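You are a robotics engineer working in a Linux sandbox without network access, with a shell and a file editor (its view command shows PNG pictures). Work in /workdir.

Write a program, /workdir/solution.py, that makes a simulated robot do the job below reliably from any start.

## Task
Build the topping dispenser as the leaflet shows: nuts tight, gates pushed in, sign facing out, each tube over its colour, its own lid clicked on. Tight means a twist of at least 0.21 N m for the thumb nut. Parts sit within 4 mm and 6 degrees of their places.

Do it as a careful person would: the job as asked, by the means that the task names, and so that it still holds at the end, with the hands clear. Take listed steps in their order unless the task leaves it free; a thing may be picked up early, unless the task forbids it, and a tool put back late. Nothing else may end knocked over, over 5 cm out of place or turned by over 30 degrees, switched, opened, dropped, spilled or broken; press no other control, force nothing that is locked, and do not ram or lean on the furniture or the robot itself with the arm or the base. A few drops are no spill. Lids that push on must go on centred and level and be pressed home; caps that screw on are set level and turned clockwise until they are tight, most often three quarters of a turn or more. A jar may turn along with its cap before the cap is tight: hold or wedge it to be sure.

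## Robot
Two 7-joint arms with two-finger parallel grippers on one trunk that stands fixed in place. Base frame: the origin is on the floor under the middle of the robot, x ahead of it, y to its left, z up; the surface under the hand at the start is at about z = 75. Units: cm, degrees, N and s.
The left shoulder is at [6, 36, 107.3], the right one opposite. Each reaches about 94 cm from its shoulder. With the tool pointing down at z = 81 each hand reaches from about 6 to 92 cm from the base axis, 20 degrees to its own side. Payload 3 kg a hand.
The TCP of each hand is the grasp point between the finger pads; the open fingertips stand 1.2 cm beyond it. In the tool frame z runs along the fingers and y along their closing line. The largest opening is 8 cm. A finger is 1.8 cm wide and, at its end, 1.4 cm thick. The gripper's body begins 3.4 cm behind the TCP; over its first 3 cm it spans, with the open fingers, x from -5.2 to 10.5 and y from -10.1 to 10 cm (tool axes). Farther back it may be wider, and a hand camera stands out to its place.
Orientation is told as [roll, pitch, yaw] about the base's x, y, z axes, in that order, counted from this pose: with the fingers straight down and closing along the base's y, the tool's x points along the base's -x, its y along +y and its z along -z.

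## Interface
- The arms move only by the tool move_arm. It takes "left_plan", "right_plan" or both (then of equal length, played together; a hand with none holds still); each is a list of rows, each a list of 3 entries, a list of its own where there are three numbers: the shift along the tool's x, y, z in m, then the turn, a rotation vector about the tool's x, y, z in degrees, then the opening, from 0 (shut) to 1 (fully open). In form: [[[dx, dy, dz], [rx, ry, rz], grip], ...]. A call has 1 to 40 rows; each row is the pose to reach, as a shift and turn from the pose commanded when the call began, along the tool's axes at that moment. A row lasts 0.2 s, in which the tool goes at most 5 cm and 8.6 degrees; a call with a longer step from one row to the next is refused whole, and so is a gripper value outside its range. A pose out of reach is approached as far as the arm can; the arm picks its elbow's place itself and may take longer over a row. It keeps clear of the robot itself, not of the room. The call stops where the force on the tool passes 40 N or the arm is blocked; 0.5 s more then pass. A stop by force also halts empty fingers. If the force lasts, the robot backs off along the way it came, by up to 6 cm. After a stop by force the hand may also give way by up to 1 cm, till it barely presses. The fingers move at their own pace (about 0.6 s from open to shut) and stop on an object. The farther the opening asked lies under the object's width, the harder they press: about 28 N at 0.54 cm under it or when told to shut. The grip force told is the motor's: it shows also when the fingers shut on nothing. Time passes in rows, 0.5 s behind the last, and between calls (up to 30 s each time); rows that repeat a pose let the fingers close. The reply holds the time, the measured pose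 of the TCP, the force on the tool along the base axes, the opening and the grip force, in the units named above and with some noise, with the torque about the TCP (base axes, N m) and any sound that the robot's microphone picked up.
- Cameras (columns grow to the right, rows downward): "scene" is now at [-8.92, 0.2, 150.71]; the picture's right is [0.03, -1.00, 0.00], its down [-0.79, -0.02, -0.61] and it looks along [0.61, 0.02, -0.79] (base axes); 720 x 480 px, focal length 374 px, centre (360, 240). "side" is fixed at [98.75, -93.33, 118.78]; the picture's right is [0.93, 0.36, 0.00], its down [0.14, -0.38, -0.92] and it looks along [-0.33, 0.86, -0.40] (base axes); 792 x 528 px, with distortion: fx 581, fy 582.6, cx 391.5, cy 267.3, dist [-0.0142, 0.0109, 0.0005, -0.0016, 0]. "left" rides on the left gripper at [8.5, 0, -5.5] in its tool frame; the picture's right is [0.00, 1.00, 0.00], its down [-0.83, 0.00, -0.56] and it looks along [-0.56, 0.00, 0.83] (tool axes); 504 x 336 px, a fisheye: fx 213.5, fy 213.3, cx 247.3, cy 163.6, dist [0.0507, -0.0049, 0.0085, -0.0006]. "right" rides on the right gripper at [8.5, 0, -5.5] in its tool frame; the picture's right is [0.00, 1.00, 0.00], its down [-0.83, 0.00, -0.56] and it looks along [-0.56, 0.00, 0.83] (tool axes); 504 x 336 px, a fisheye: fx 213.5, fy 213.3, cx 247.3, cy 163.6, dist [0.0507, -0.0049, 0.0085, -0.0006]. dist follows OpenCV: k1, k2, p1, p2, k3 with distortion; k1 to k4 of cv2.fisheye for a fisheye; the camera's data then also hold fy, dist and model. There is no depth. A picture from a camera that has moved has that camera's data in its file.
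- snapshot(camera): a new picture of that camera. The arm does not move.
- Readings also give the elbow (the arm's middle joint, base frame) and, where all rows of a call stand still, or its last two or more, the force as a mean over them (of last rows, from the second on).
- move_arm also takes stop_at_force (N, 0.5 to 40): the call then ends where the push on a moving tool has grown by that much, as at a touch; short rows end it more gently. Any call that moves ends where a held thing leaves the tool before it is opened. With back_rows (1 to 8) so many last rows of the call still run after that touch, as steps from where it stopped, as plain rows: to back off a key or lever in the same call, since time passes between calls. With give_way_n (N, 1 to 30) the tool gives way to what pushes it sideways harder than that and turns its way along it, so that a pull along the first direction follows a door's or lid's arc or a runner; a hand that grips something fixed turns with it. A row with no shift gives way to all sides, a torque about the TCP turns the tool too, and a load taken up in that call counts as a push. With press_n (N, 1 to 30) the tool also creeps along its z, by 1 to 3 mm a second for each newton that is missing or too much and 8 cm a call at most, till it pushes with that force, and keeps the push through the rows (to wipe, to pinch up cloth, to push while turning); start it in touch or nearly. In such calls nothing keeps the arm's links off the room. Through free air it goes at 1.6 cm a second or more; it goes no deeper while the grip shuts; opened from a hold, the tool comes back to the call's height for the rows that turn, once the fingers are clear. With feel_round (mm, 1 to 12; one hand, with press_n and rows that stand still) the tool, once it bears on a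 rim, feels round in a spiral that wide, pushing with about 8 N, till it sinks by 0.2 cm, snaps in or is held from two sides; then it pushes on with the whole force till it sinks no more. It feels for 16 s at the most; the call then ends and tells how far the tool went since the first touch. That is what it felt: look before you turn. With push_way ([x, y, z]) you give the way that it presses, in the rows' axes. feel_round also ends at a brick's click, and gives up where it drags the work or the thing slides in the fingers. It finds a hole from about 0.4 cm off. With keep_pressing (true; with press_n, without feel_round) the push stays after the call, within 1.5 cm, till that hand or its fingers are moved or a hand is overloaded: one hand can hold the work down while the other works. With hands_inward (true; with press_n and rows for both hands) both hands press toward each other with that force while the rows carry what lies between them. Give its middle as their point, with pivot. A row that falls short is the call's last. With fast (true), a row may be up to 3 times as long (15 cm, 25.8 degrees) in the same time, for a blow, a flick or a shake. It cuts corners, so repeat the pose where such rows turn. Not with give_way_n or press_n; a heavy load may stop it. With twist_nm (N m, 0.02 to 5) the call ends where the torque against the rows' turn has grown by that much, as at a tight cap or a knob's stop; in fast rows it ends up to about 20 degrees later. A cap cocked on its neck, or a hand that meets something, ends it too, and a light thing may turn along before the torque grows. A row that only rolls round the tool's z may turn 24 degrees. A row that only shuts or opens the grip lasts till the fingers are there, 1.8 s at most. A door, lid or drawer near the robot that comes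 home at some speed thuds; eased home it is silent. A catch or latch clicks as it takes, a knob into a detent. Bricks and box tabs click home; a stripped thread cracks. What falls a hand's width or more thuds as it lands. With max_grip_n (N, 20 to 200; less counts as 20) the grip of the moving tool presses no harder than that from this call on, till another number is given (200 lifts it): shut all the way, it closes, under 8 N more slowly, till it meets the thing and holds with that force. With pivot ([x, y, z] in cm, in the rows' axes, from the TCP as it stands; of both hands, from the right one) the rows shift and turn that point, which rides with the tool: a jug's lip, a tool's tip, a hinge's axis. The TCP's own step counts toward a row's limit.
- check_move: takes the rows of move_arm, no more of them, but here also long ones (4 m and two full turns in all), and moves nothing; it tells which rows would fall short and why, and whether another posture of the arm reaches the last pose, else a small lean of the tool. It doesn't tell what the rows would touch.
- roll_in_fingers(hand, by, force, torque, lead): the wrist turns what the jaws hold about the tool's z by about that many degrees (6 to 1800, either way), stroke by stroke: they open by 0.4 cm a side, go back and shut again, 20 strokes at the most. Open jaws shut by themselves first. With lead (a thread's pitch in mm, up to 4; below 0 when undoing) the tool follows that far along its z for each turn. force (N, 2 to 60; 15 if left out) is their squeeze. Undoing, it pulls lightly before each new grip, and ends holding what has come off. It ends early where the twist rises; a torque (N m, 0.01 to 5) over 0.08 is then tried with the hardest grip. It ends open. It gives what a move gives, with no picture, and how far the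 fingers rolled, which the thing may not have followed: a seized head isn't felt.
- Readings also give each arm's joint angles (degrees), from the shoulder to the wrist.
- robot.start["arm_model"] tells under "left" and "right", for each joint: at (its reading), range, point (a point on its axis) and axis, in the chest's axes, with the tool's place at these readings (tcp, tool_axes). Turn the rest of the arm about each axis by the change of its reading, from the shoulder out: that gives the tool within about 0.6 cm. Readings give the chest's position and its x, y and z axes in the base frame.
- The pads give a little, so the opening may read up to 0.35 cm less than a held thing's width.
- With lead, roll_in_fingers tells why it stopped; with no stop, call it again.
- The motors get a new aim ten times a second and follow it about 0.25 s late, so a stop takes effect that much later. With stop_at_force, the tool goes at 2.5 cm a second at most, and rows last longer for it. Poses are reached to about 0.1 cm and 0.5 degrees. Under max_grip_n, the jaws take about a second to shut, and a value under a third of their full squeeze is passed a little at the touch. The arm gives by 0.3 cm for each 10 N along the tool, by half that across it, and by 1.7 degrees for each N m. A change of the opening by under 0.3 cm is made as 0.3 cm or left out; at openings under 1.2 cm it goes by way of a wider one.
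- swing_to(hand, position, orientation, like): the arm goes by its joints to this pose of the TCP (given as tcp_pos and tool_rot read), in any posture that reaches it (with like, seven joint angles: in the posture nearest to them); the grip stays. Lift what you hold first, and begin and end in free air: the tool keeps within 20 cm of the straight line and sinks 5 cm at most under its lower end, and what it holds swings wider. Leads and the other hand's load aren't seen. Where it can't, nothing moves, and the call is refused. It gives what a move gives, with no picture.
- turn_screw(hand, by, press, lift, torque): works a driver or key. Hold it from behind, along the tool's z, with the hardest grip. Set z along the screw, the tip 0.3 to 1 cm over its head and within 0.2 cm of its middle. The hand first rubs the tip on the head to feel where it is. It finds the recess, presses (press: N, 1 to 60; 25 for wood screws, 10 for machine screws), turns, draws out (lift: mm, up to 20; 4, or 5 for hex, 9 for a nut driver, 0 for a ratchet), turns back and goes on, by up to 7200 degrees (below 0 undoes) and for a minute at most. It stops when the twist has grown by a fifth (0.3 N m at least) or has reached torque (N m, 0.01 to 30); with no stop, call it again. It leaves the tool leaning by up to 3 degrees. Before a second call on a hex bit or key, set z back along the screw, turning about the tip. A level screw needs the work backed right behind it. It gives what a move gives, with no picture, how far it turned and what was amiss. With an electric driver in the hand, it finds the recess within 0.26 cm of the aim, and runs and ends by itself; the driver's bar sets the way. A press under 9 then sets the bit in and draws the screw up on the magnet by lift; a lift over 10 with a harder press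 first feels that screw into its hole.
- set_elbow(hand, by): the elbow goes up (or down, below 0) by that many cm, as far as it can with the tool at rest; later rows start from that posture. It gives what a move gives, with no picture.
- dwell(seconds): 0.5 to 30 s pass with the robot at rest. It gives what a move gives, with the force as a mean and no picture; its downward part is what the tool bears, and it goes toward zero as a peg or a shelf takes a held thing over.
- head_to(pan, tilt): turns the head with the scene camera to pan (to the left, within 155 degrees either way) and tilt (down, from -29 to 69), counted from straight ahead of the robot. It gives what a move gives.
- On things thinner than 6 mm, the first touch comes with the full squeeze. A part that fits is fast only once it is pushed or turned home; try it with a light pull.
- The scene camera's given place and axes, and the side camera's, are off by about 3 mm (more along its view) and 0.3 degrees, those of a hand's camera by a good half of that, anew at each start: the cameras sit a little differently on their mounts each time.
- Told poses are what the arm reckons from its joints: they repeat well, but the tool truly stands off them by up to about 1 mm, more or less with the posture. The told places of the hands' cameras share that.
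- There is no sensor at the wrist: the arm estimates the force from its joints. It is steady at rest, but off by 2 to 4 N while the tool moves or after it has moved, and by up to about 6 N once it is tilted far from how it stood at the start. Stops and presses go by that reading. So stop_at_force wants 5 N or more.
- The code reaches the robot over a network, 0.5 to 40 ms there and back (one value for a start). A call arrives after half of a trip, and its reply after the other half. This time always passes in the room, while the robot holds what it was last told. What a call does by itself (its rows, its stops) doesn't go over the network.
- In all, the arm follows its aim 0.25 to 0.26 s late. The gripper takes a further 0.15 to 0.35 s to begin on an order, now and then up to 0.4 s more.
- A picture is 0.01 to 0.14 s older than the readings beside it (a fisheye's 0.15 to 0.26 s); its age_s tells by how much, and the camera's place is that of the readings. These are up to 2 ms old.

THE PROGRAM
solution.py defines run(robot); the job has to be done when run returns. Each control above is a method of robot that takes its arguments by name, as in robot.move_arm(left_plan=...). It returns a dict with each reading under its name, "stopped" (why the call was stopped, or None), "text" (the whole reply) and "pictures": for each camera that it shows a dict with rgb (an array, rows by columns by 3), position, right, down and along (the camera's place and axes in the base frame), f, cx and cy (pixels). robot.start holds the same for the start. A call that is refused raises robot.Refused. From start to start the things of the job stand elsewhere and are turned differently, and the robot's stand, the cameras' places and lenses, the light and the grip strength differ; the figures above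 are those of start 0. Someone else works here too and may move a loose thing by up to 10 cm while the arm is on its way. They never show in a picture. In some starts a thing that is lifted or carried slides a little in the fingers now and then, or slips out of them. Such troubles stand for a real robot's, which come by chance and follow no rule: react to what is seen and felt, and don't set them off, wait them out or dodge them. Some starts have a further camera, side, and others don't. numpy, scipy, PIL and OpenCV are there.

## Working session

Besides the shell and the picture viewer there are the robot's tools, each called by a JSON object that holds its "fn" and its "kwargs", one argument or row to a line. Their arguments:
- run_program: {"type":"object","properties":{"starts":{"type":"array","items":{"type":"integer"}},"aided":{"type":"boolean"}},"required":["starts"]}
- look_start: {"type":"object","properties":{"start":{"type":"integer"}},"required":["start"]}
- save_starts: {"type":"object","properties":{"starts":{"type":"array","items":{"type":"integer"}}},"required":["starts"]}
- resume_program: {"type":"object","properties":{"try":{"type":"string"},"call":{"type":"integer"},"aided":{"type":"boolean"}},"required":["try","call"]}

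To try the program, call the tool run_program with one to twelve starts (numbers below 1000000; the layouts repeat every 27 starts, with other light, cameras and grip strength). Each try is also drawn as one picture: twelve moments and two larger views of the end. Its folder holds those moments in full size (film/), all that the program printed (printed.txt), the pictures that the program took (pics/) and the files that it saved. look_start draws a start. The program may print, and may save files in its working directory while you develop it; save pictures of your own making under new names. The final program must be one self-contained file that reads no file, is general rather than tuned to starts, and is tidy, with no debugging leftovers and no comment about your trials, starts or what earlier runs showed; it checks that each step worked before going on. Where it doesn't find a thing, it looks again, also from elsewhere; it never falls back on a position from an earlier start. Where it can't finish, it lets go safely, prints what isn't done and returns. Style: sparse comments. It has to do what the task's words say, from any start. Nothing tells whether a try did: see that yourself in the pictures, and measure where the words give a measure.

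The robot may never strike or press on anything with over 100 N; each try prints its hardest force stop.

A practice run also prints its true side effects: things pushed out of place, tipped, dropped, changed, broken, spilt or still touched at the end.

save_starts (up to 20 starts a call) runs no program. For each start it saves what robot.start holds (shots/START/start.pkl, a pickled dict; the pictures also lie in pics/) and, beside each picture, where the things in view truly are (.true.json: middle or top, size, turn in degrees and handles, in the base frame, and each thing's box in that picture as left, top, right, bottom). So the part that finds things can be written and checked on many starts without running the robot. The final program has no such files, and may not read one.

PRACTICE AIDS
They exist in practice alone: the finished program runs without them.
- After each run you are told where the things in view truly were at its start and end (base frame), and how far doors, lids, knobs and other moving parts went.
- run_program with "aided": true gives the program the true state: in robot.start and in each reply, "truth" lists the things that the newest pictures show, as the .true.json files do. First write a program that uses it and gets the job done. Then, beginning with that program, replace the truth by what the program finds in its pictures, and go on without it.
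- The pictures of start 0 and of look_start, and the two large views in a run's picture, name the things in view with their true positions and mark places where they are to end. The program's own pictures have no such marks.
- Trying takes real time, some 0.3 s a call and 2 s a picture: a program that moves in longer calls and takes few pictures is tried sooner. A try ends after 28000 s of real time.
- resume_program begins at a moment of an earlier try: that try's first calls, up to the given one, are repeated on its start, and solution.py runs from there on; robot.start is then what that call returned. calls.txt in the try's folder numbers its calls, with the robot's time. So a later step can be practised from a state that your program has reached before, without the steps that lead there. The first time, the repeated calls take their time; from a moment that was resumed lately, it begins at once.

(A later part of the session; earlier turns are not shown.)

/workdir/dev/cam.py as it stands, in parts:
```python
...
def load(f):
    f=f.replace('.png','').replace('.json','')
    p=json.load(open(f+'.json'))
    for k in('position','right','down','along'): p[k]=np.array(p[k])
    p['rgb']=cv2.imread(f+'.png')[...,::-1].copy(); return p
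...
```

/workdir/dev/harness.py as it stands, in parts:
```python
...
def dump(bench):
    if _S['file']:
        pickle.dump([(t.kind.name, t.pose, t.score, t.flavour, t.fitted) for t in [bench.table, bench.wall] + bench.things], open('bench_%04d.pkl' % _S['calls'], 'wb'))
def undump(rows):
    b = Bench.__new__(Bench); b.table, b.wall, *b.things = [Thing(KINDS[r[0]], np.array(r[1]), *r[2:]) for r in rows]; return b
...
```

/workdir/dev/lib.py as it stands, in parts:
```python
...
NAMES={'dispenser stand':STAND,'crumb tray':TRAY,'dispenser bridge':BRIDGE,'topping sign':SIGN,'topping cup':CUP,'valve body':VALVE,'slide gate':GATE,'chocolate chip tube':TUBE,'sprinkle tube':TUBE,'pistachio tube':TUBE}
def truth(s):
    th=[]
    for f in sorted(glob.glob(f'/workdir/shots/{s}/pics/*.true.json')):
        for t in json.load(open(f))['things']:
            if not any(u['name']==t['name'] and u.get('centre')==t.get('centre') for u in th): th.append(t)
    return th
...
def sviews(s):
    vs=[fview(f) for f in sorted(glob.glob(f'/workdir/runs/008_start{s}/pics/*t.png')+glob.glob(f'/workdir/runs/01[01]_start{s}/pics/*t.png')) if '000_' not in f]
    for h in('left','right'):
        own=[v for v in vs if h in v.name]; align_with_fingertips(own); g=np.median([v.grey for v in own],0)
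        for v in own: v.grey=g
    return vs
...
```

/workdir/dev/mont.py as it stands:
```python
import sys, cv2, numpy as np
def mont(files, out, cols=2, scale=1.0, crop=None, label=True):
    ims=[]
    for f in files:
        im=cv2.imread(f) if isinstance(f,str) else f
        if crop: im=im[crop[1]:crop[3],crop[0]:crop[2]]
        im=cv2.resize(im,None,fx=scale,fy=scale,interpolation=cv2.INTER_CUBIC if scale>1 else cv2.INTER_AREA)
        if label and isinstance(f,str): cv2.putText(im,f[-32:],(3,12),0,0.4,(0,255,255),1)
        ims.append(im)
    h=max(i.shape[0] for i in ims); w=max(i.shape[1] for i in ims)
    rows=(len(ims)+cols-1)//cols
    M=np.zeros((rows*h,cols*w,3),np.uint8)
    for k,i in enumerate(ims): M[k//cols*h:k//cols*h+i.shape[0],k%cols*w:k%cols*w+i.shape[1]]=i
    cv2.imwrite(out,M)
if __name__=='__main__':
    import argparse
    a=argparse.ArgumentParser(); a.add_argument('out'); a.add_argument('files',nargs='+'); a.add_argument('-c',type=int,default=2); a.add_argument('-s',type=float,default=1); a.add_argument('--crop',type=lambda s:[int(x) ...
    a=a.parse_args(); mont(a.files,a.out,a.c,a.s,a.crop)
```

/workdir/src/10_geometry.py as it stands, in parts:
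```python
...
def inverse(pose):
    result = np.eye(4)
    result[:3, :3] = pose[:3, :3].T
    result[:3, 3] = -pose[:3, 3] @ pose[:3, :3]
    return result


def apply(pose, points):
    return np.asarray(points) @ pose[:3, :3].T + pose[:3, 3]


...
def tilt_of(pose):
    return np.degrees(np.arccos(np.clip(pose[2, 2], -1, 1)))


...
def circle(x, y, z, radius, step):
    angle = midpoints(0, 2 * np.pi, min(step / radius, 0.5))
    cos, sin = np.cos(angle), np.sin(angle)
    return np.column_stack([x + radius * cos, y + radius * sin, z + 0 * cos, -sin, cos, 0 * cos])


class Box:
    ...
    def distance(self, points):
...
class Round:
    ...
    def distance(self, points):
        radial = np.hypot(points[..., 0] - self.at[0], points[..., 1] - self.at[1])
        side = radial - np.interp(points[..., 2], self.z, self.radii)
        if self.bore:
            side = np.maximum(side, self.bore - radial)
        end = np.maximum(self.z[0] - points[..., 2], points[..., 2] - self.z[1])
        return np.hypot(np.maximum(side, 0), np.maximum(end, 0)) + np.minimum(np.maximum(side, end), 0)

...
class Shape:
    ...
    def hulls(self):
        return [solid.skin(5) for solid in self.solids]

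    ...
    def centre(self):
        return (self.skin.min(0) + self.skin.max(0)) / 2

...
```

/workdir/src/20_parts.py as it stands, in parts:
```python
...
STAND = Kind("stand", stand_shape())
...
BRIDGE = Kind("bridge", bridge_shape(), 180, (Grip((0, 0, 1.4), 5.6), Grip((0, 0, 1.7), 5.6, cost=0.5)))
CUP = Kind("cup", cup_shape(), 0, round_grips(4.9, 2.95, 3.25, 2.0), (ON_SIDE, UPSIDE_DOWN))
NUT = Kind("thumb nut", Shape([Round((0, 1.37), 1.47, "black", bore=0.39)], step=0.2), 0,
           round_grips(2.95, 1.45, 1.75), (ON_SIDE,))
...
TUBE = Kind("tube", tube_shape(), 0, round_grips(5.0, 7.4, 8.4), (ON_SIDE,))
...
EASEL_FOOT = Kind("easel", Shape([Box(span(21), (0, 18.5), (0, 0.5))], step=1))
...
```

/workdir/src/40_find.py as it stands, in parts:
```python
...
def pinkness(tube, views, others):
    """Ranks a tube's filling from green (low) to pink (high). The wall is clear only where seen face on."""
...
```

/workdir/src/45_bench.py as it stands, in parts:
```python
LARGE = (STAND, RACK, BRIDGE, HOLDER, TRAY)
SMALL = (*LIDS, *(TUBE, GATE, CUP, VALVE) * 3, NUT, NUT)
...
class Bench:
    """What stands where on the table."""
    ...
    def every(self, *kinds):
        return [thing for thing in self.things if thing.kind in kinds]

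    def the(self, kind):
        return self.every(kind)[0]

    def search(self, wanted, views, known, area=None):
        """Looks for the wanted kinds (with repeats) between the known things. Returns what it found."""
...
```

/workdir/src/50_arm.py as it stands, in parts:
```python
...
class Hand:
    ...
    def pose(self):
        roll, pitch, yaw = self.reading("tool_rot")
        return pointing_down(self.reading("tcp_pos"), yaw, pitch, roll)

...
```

{"fn": "run_program", "kwargs": {
  "starts": [16,17,19,20,22,24,25]
}}

```text
start 16: the program ran to its end; ended at 41 s after 21 calls; force stops 0; side effects: none; picture: runs/011_start16/film.png
truly, at the start (base frame, cm): dispenser stand middle [61.3, 6.9, 80.9], turned 87.0 degrees; crumb tray middle [83.0, -14.0, 75.8], turned -7.0 degrees; dispenser bridge middle [50.0, 8.4, 75.8], turned 90.0 degrees; topping sign middle [61.2, -21.7, 76.9], turned 91.0 degrees; topping cup middle [78.9, -29.7, 76.6], turned -176.0 degrees; valve body middle [40.5, 42.0, 77.7], turned -135.0 degrees; slide gate middle [68.3, 38.7, 76.3], turned 126.0 degrees; chocolate chip tube middle [70.7, 30.5, 79.6], turned 90.0 degrees; topping cup middle [30.7, -17.1, 76.6], turned -118.0 degrees; valve body middle [91.5, 29.5, 77.7], turned -136.0 degrees; slide gate middle [91.1, 43.4, 76.3], turned -149.0 degrees; sprinkle tube middle [51.4, 30.4, 80.3], turned 93.0 degrees; topping cup middle [44.1, -25.9, 76.6], turned 153.0 degrees; valve body middle [55.9, 55.3, 77.7], turned 174.0 degrees; slide gate middle [79.7, 51.4, 76.3], turned -28.0 degrees; pistachio tube middle [89.4, 20.7, 79.6], turned 56.0 degrees
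truly, at the end (base frame, cm): dispenser stand middle [61.3, 6.9, 80.9], turned 87.0 degrees; crumb tray middle [83.0, -14.0, 75.8], turned -7.0 degrees; dispenser bridge middle [50.0, 8.4, 75.8], turned 90.0 degrees; topping sign middle [61.2, -21.7, 76.9], turned 91.0 degrees; topping cup middle [78.9, -29.7, 76.6], turned -176.0 degrees; valve body middle [40.5, 42.0, 77.7], turned -135.0 degrees; slide gate middle [68.3, 38.7, 76.3], turned 126.0 degrees; chocolate chip tube middle [70.7, 30.5, 79.6], turned 90.0 degrees; topping cup middle [30.7, -17.1, 76.6], turned -118.0 degrees; valve body middle [91.5, 29.5, 77.7], turned -136.0 degrees; slide gate middle [91.1, 43.4, 76.3], turned -149.0 degrees; sprinkle tube middle [51.4, 30.4, 80.3], turned 93.0 degrees; topping cup middle [44.1, -25.9, 76.6], turned 153.0 degrees; valve body middle [55.9, 55.3, 77.7], turned 174.0 degrees; slide gate middle [79.7, 51.4, 76.3], turned -28.0 degrees; pistachio tube middle [89.4, 20.7, 79.6], turned 56.0 degrees

start 17: the program ran to its end; ended at 41 s after 21 calls; force stops 0; side effects: none; picture: runs/011_start17/film.png
truly, at the start (base frame, cm): dispenser stand middle [61.7, -4.7, 80.9], turned -95.0 degrees; crumb tray middle [42.8, 35.3, 75.8], turned 69.0 degrees; dispenser bridge middle [76.5, -1.7, 75.8], turned -85.0 degrees; topping sign middle [58.3, 28.9, 76.9], turned -117.0 degrees; topping cup middle [49.8, 16.7, 76.6], turned -92.0 degrees; valve body middle [34.5, -7.5, 77.7], turned 102.0 degrees; slide gate middle [49.5, -10.3, 76.3], turned -171.0 degrees; chocolate chip tube middle [66.0, -53.6, 79.6], turned -114.0 degrees; topping cup middle [89.3, 32.6, 76.6], turned -176.0 degrees; valve body middle [59.0, -42.2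, 77.7], turned -58.0 degrees; slide gate middle [41.5, -39.6, 76.3], turned 8.0 degrees; sprinkle tube middle [90.0, -41.4, 79.6], turned 146.0 degrees; topping cup middle [45.5, 1.1, 76.6], turned 58.0 degrees; valve body middle [74.0, -53.0, 77.7], turned -92.0 degrees; slide gate middle [50.6, -46.3, 76.3], turned 103.0 degrees; pistachio tube middle [51.9, -26.9, 79.6], turned 25.0 degrees
truly, at the end (base frame, cm): dispenser stand middle [61.7, -4.7, 80.9], turned -95.0 degrees; crumb tray middle [42.8, 35.3, 75.8], turned 69.0 degrees; dispenser bridge middle [76.5, -1.7, 75.8], turned -85.0 degrees; topping sign middle [58.3, 28.9, 76.9], turned -117.0 degrees; topping cup middle [49.8, 16.7, 76.6], turned -92.0 degrees; valve body middle [34.5, -7.5, 77.7], turned 102.0 degrees; slide gate middle [49.5, -10.3, 76.3], turned -171.0 degrees; chocolate chip tube middle [66.0, -53.6, 79.6], turned -114.0 degrees; topping cup middle [89.3, 32.6, 76.6], turned -176.0 degrees; valve body middle [59.0, -42.2, 77.7], turned -58.0 degrees; slide gate middle [41.5, -39.6, 76.3], turned 8.0 degrees; sprinkle tube middle [90.0, -41.4, 79.6], turned 146.0 degrees; topping cup middle [45.5, 1.1, 76.6], turned 58.0 degrees; valve body middle [74.0, -53.0, 77.7], turned -92.0 degrees; slide gate middle [50.6, -46.3, 76.3], turned 103.0 degrees; pistachio tube middle [51.9, -26.9, 79.6], turned 25.0 degrees

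start 19: the program ran to its end; ended at 39 s after 21 calls; force stops 0; side effects: none; picture: runs/011_start19/film.png
truly, at the start (base frame, cm): dispenser stand middle [65.6, 9.3, 80.9], turned 95.0 degrees; crumb tray middle [82.2, -17.1, 75.8], turned 165.0 degrees; dispenser bridge middle [47.2, 7.6, 75.8], turned 92.0 degrees; topping sign middle [61.1, -18.8, 76.9], turned 95.0 degrees; topping cup middle [53.9, -35.9, 76.6], turned -153.0 degrees; valve body middle [63.0, 62.1, 77.7], turned 100.0 degrees; slide gate middle [82.7, 27.3, 76.3], turned -168.0 degrees; chocolate chip tube middle [38.1, 54.9, 79.6], turned 163.0 degrees; topping cup middle [45.5, -22.7, 76.6], turned 62.0 degrees; valve body middle [70.0, 54.5, 77.7], turned 176.0 degrees; slide gate middle [82.0, 36.4, 76.3], turned 177.0 degrees; sprinkle tube middle [38.6, 40.1, 79.6], turned -120.0 degrees; topping cup middle [41.4, -13.9, 76.6], turned 133.0 degrees; valve body middle [58.0, 47.6, 78.3], turned 90.0 degrees; slide gate middle [81.3, 45.3, 76.3], turned -170.0 degrees; pistachio tube middle [50.0, 39.4, 80.3], turned 90.0 degrees
truly, at the end (base frame, cm): dispenser stand middle [65.6, 9.3, 80.9], turned 95.0 degrees; crumb tray middle [82.2, -17.1, 75.8], turned 165.0 degrees; dispenser bridge middle [47.2, 7.6, 75.8], turned 92.0 degrees; topping sign middle [61.1, -18.8, 76.9], turned 95.0 degrees; topping cup middle [53.9, -35.9, 76.6], turned -153.0 degrees; valve body middle [63.0, 62.1, 77.7], turned 100.0 degrees; slide gate middle [82.7, 27.3, 76.3], turned -168.0 degrees; chocolate chip tube middle [38.1, 54.9, 79.6], turned 163.0 degrees; topping cup middle [45.5, -22.7, 76.6], turned 62.0 degrees; valve body middle [70.0, 54.5, 77.7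], turned 176.0 degrees; slide gate middle [82.0, 36.4, 76.3], turned 177.0 degrees; sprinkle tube middle [38.6, 40.1, 79.6], turned -120.0 degrees; topping cup middle [41.4, -13.9, 76.6], turned 133.0 degrees; valve body middle [58.0, 47.6, 78.3], turned 90.0 degrees; slide gate middle [81.3, 45.3, 76.3], turned -170.0 degrees; pistachio tube middle [50.0, 39.4, 80.3], turned 90.0 degrees

start 20: the program ran to its end; ended at 44 s after 23 calls; force stops 0; side effects: none; picture: runs/011_start20/film.png
truly, at the start (base frame, cm): dispenser stand middle [61.7, 5.9, 80.9], turned 86.0 degrees; crumb tray middle [85.5, -11.4, 75.8], turned -5.0 degrees; dispenser bridge middle [49.6, 9.0, 75.8], turned 90.0 degrees; topping sign middle [63.8, -22.4, 76.9], turned 110.0 degrees; topping cup middle [51.3, -16.3, 76.6], turned 160.0 degrees; valve body middle [58.0, 31.2, 78.3], turned 90.0 degrees; slide gate middle [66.2, 60.9, 76.3], turned -81.0 degrees; chocolate chip tube middle [48.4, 58.9, 79.6], turned -172.0 degrees; topping cup middle [60.5, -44.6, 76.6], turned 173.0 degrees; valve body middle [78.7, 23.1, 77.7], turned -106.0 degrees; slide gate middle [83.0, 34.1, 76.3], turned 165.0 degrees; sprinkle tube middle [50.0, 31.2, 80.3], turned 90.0 degrees; topping cup middle [31.7, -37.4, 76.6], turned 137.0 degrees; valve body middle [69.8, 50.1, 77.7], turned 60.0 degrees; slide gate middle [69.7, 40.6, 76.3], turned -134.0 degrees; pistachio tube middle [40.2, 40.6, 79.6], turned 118.0 degrees
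truly, at the end (base frame, cm): dispenser stand middle [61.7, 5.9, 80.9], turned 86.0 degrees; crumb tray middle [85.5, -11.4, 75.8], turned -5.0 degrees; dispenser bridge middle [49.6, 9.0, 75.8], turned 90.0 degrees; topping sign middle [63.8, -22.4, 76.9], turned 110.0 degrees; topping cup middle [51.3, -16.3, 76.6], turned 160.0 degrees; valve body middle [58.0, 31.2, 78.3], turned 90.0 degrees; slide gate middle [66.2, 60.9, 76.3], turned -81.0 degrees; chocolate chip tube middle [48.4, 58.9, 79.6], turned -172.0 degrees; topping cup middle [60.5, -44.6, 76.6], turned 173.0 degrees; valve body middle [78.7, 23.1, 77.7], turned -106.0 degrees; slide gate middle [83.0, 34.1, 76.3], turned 165.0 degrees; sprinkle tube middle [50.0, 31.2, 80.3], turned 90.0 degrees; topping cup middle [31.7, -37.4, 76.6], turned 137.0 degrees; valve body middle [69.8, 50.1, 77.7], turned 60.0 degrees; slide gate middle [69.7, 40.6, 76.3], turned -134.0 degrees; pistachio tube middle [40.2, 40.6, 79.6], turned 118.0 degrees

start 22: the program ran to its end; ended at 39 s after 21 calls; force stops 0; side effects: none; picture: runs/011_start22/film.png
truly, at the start (base frame, cm): dispenser stand middle [72.9, 3.6, 80.9], turned -172.0 degrees; crumb tray middle [88.7, -19.9, 75.8], turned -101.0 degrees; dispenser bridge middle [48.9, 3.9, 75.8], turned 90.0 degrees; topping sign middle [64.7, -15.7, 76.9], turned 114.0 degrees; topping cup middle [55.0, -36.6, 76.6], turned 26.0 degrees; valve body middle [75.5, 38.8, 77.7], turned 122.0 degrees; slide gate middle [59.0, 19.1, 76.3], turned 3.0 degrees; chocolate chip tube middle [73.2, 29.7, 79.6], turned -67.0 degrees; topping cup middle [35.5, -22.5, 76.6], turned -126.0 degrees; valve body middle [39.2, 44.3, 77.7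], turned -92.0 degrees; slide gate middle [74.2, 20.1, 76.3], turned -35.0 degrees; sprinkle tube middle [50.0, 39.4, 80.3], turned 159.0 degrees; topping cup middle [53.4, -23.8, 76.6], turned 7.0 degrees; valve body middle [66.8, 41.7, 77.7], turned -180.0 degrees; slide gate middle [71.8, 58.9, 76.3], turned 40.0 degrees; pistachio tube middle [47.8, 60.2, 79.6], turned -127.0 degrees
truly, at the end (base frame, cm): dispenser stand middle [72.9, 3.6, 80.9], turned -172.0 degrees; crumb tray middle [88.7, -19.9, 75.8], turned -101.0 degrees; dispenser bridge middle [48.9, 3.9, 75.8], turned 90.0 degrees; topping sign middle [64.7, -15.7, 76.9], turned 114.0 degrees; topping cup middle [55.0, -36.6, 76.6], turned 26.0 degrees; valve body middle [75.5, 38.8, 77.7], turned 122.0 degrees; slide gate middle [59.0, 19.1, 76.3], turned 3.0 degrees; chocolate chip tube middle [73.2, 29.7, 79.6], turned -67.0 degrees; topping cup middle [35.5, -22.5, 76.6], turned -126.0 degrees; valve body middle [39.2, 44.3, 77.7], turned -92.0 degrees; slide gate middle [74.2, 20.1, 76.3], turned -35.0 degrees; sprinkle tube middle [50.0, 39.4, 80.3], turned 159.0 degrees; topping cup middle [53.4, -23.8, 76.6], turned 7.0 degrees; valve body middle [66.8, 41.7, 77.7], turned -180.0 degrees; slide gate middle [71.8, 58.9, 76.3], turned 40.0 degrees; pistachio tube middle [47.8, 60.2, 79.6], turned -127.0 degrees

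start 24: the program ran to its end; ended at 40 s after 21 calls; force stops 0; side effects: none; picture: runs/011_start24/film.png
truly, at the start (base frame, cm): dispenser stand middle [73.5, 8.6, 80.9], turned 143.0 degrees; crumb tray middle [76.6, -17.4, 75.8], turned 144.0 degrees; dispenser bridge middle [49.2, 3.5, 75.8], turned 93.0 degrees; topping sign middle [56.5, -22.9, 76.9], turned 105.0 degrees; topping cup middle [58.5, -39.1, 76.6], turned 101.0 degrees; valve body middle [65.5, 53.1, 77.7], turned -86.0 degrees; slide gate middle [73.4, 37.4, 76.3], turned 92.0 degrees; chocolate chip tube middle [43.2, 50.6, 79.6], turned -177.0 degrees; topping cup middle [39.5, -11.9, 76.6], turned -73.0 degrees; valve body middle [62.1, 61.0, 77.7], turned -148.0 degrees; slide gate middle [74.8, 44.5, 76.3], turned 127.0 degrees; sprinkle tube middle [50.0, 31.2, 80.3], turned 90.0 degrees; topping cup middle [47.8, -19.8, 76.6], turned -51.0 degrees; valve body middle [84.2, 56.3, 77.7], turned 71.0 degrees; slide gate middle [68.1, 30.1, 76.3], turned -69.0 degrees; pistachio tube middle [39.2, 41.8, 79.6], turned 136.0 degrees
truly, at the end (base frame, cm): dispenser stand middle [73.5, 8.6, 80.9], turned 143.0 degrees; crumb tray middle [76.6, -17.4, 75.8], turned 144.0 degrees; dispenser bridge middle [49.2, 3.5, 75.8], turned 93.0 degrees; topping sign middle [56.5, -22.9, 76.9], turned 105.0 degrees; topping cup middle [58.5, -39.1, 76.6], turned 101.0 degrees; valve body middle [65.5, 53.1, 77.7], turned -86.0 degrees; slide gate middle [73.4, 37.4, 76.3], turned 92.0 degrees; chocolate chip tube middle [43.2, 50.6, 79.6], turned -177.0 degrees; topping cup middle [39.5, -11.9, 76.6], turned -73.0 degrees; valve body middle [62.1, 61.0, 77.7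], turned -148.0 degrees; slide gate middle [74.8, 44.5, 76.3], turned 127.0 degrees; sprinkle tube middle [50.0, 31.2, 80.3], turned 90.0 degrees; topping cup middle [47.8, -19.8, 76.6], turned -51.0 degrees; valve body middle [84.2, 56.3, 77.7], turned 71.0 degrees; slide gate middle [68.1, 30.1, 76.3], turned -69.0 degrees; pistachio tube middle [39.2, 41.8, 79.6], turned 136.0 degrees

start 25: the program ran to its end; ended at 41 s after 21 calls; force stops 0; side effects: none; picture: runs/011_start25/film.png
truly, at the start (base frame, cm): dispenser stand middle [82.1, -6.2, 80.9], turned -32.0 degrees; crumb tray middle [77.4, -26.9, 75.8], turned 0.0 degrees; dispenser bridge middle [49.7, -10.4, 75.8], turned 89.0 degrees; topping sign middle [58.9, -29.6, 76.9], turned 93.0 degrees; topping cup middle [60.4, -4.1, 76.6], turned -86.0 degrees; valve body middle [87.1, 14.6, 77.7], turned -45.0 degrees; slide gate middle [59.1, 52.0, 76.3], turned 149.0 degrees; chocolate chip tube middle [74.2, 38.3, 79.6], turned -103.0 degrees; topping cup middle [49.6, -35.4, 76.6], turned -18.0 degrees; valve body middle [40.4, 43.5, 77.7], turned 102.0 degrees; slide gate middle [31.4, 26.2, 76.3], turned -124.0 degrees; sprinkle tube middle [50.2, 22.6, 80.3], turned 88.0 degrees; topping cup middle [74.1, -36.6, 76.6], turned -26.0 degrees; valve body middle [60.6, 11.5, 77.7], turned -178.0 degrees; slide gate middle [83.2, 28.1, 76.3], turned 177.0 degrees; pistachio tube middle [50.5, 30.8, 80.3], turned 88.0 degrees
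truly, at the end (base frame, cm): dispenser stand middle [82.1, -6.2, 80.9], turned -32.0 degrees; crumb tray middle [77.4, -26.9, 75.8], turned 0.0 degrees; dispenser bridge middle [49.7, -10.4, 75.8], turned 89.0 degrees; topping sign middle [58.9, -29.6, 76.9], turned 93.0 degrees; topping cup middle [60.4, -4.1, 76.6], turned -86.0 degrees; valve body middle [87.1, 14.6, 77.7], turned -45.0 degrees; slide gate middle [59.1, 52.0, 76.3], turned 149.0 degrees; chocolate chip tube middle [74.2, 38.3, 79.6], turned -103.0 degrees; topping cup middle [49.6, -35.4, 76.6], turned -18.0 degrees; valve body middle [40.4, 43.5, 77.7], turned 102.0 degrees; slide gate middle [31.4, 26.2, 76.3], turned -124.0 degrees; sprinkle tube middle [50.2, 22.6, 80.3], turned 88.0 degrees; topping cup middle [74.1, -36.6, 76.6], turned -26.0 degrees; valve body middle [60.6, 11.5, 77.7], turned -178.0 degrees; slide gate middle [83.2, 28.1, 76.3], turned 177.0 degrees; pistachio tube middle [50.5, 30.8, 80.3], turned 88.0 degrees
```

```bash
cd /workdir && tail -qn1 runs/011*/log.txt; mkdir -p benches; cat > dev/d1.py <<'EOF'
exec(open('dev/lib.py').read())
for s in map(int,sys.argv[1:]):
    t0=time.time(); vs=sviews(s); T=truth(s); b=Bench(vs)
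    def d(t):
        c=t.centre; hit=[u for u in T if NAMES[u['name']] is t.kind and np.hypot(*(c[:2]-u['centre'][:2]))<1.2]
        if hit: E.append(c[:2]-hit[0]['centre'][:2])
        return '' if t.score>.42 and (hit or t.kind not in NAMES.values()) else f"{t.kind.name[:4]}{100*t.score:.0f}"+('*' if hit else f"({c[0]:.0f},{c[1]:.0f})")+('T%d'%tilt_of(t.pose) if tilt_of(t.pose)>1 else '')+' '
    F=b.search(LARGE+SMALL,vs,b.things); E=[]; b.things+=F
    pk=[(min(T,key=lambda u:np.hypot(*(t.centre[:2]-u['centre'][:2])))['name'][:3],round(float(pinkness(t,vs,b.things)),2)) for t in b.every(TUBE)]
    print(s,'wall%.0f'%b.wall.pose[1,3],len(F),''.join(map(d,F)),np.abs(E).max(0),[v for k,v in sorted(pk)],flush=True)
    pickle.dump([(t.kind.name,t.pose,t.score,t.flavour,t.fitted) for t in [b.table,b.wall]+b.things],open(f'benches/{s}.pkl','wb'))
EOF
(python dev/d1.py $(seq 0 13) > /tmp/a.txt & python dev/d1.py $(seq 14 26) > /tmp/b.txt; wait); cat /tmp/a.txt /tmp/b.txt
```

```text
[21 83s] end; cpu 19.85
[21 82s] end; cpu 20.99
[21 73s] end; cpu 18.14
[23 78s] end; cpu 19.63
[21 77s] end; cpu 18.14
[21 75s] end; cpu 19.25
[21 81s] end; cpu 19.60
0 wall58 22 tube39*  [0.25 0.18] [0.07, -0.33, 0.29]
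1 wall68 22 sign40(63,-19) tube42*  [0.35 0.19] [0.06, -0.26, 0.3]
2 wall63 22 sign34(74,-30) slid29*  [0.5  0.16] [0.06, -0.3, 0.31]
3 wall68 22  [0.24 0.37] [0.07, -0.31, 0.31]
4 wall-78 22  [0.14 0.12] [0.08, -0.31, 0.32]
5 wall63 22 tube42* slid36* tube35*  [0.16 0.23] [0.06, -0.37, 0.31]
6 wall68 22 sign36(62,-26) tube38*  [0.36 0.23] [0.05, -0.31, 0.31]
7 wall-83 22  [0.31 0.18] [0.08, -0.34, 0.3]
8 wall68 22 sign42(59,-21)  [0.51 0.32] [0.08, -0.29, 0.33]
9 wall-83 22  [0.19 0.17] [0.11, -0.32, 0.32]
10 wall68 22 tube38* tube36*  [0.32 0.33] [0.07, -0.3, 0.31]
11 wall63 22 tube38* tube28*  [0.27 0.26] [0.07, -0.26, 0.32]
12 wall68 22 sign37(56,-21)  [0.33 0.45] [0.08, -0.33, 0.3]
13 wall68 22 sign42(60,-23) tube34*  [0.27 0.21] [0.07, -0.31, 0.32]
14 wall68 22 tube39*  [0.23 0.18] [0.04, -0.31, 0.3]
15 wall58 22 tube38*  [0.27 0.2 ] [0.05, -0.33, 0.28]
16 wall68 22 tube35*  [0.37 0.27] [0.06, -0.3, 0.31]
17 wall-63 22 tube35* brow34(90,23)  [0.17 0.12] [0.04, -0.31, 0.22]
18 wall68 22 tube38*  [0.25 0.32] [0.08, -0.27, 0.34]
19 wall68 22  [0.13 0.26] [0.06, -0.31, 0.23]
20 wall68 22 sign42(64,-23) tube33*  [0.19 0.19] [0.08, -0.26, 0.32]
21 wall68 22 sign39(65,-27)  [0.24 0.47] [0.06, -0.29, 0.28]
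22 wall68 22 sign38(65,-16)  [0.28 0.21] [0.07, -0.3, 0.31]
23 wall-83 22  [0.33 0.34] [0.08, -0.34, 0.3]
24 wall68 22 tube38*  [0.12 0.16] [0.04, -0.29, 0.31]
25 wall58 22 tube35* tube34*  [0.13 0.39] [0.07, -0.23, 0.31]
26 wall58 22 sign41(66,-33) tube40* tube34*  [0.34 0.33] [0.05, -0.3, 0.23]
```

```bash
cd /workdir && cat >> dev/lib.py <<'EOF'
def bench(s): return undump(pickle.load(open(f'/workdir/benches/{s}.pkl','rb')))
COL={'stand':(0,0,0),'crumb tray':(150,150,150),'bridge':(60,150,200),'cup':(200,200,200),'thumb nut':(40,40,40),'valve body':(200,120,80),'slide gate':(0,120,255),'tube':(160,60,160),'brown lid':(30,60,100),'pink lid':(180,130,255),'green lid':(40,170,40),'rack':(110,190,220),'leaflet':(215,235,215),'easel':(190,215,190),'table':(240,240,240),'wall':(100,100,100)}
def plot(b,title='',k=3.6,ghosts=()):
    c=b.table.pose[:2,3]; W,H=int(128*k),int(86*k); im=np.full((H,W,3),255,'u1')
    px=lambda p:np.round(np.stack([W/2-(p[...,1]-c[1])*k,H/2-(p[...,0]-c[0])*k],-1)).astype('i4')
    for t in [b.table,b.wall]+b.every(EASEL_FOOT)+[t for t in b.things if t.kind is not EASEL_FOOT]:
        for h in t.kind.shape.hulls: cv2.fillConvexPoly(im,cv2.convexHull(px(apply(t.pose,h))),COL.get(t.kind.name,(0,0,220)))
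        if t.kind is STAND: cv2.line(im,*map(tuple,px(apply(t.pose,[(-9,-5,0),(9,-5,0)])).tolist()),(255,255,255),1)
    for t in ghosts: cv2.polylines(im,[cv2.convexHull(px(apply(t.pose,t.kind.shape.hulls[0])))],True,(0,0,255))
    for y in(-36,36): cv2.circle(im,tuple(px(np.array([6,y])).tolist()),int(80*k),(255,180,180))
    cv2.putText(im,str(title),(20,18),0,.6,(0,0,255),2); return im
EOF
cat > /tmp/p.py <<'EOF'
exec(open('dev/lib.py').read())
out=[]
for s in range(27):
    b=bench(s); e=b.the(EASEL_FOOT); br=b.the(BRIDGE); st=b.the(STAND)
    out.append('%d: %.1f/%.0f st%.1f'%(s,-apply(inverse(e.pose),br.centre)[1],apply(inverse(e.pose),br.centre)[0],st.distance(br.centre[None])[0]))
print('; '.join(out))
mont([plot(bench(s),s) for s in(0,1,5,13,14,15,16,22,25)],'/tmp/m.png',3)
EOF
python /tmp/p.py
```

```text
0: 5.3/-6 st5.1; 1: 9.6/-10 st6.4; 2: 9.0/-11 st5.6; 3: 7.6/-5 st13.0; 4: 6.8/-12 st7.2; 5: 6.9/-5 st21.0; 6: 7.4/-11 st11.5; 7: 5.0/-7 st5.9; 8: 7.1/-6 st7.5; 9: 10.1/-4 st7.7; 10: 4.9/-7 st7.3; 11: 5.3/-5 st5.9; 12: 8.9/-4 st6.0; 13: 18.1/-7 st8.3; 14: 6.4/-5 st18.0; 15: 7.0/-14 st13.7; 16: 5.1/-4 st5.5; 17: 6.2/-13 st8.5; 18: 7.3/-3 st12.9; 19: 5.1/-5 st12.5; 20: 5.8/-5 st6.3; 21: 6.6/-1 st9.0; 22: 4.4/-10 st7.9; 23: 7.2/-3 st6.8; 24: 5.5/-12 st12.7; 25: 7.0/-7 st17.4; 26: 41.6/-11 st14.5
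```

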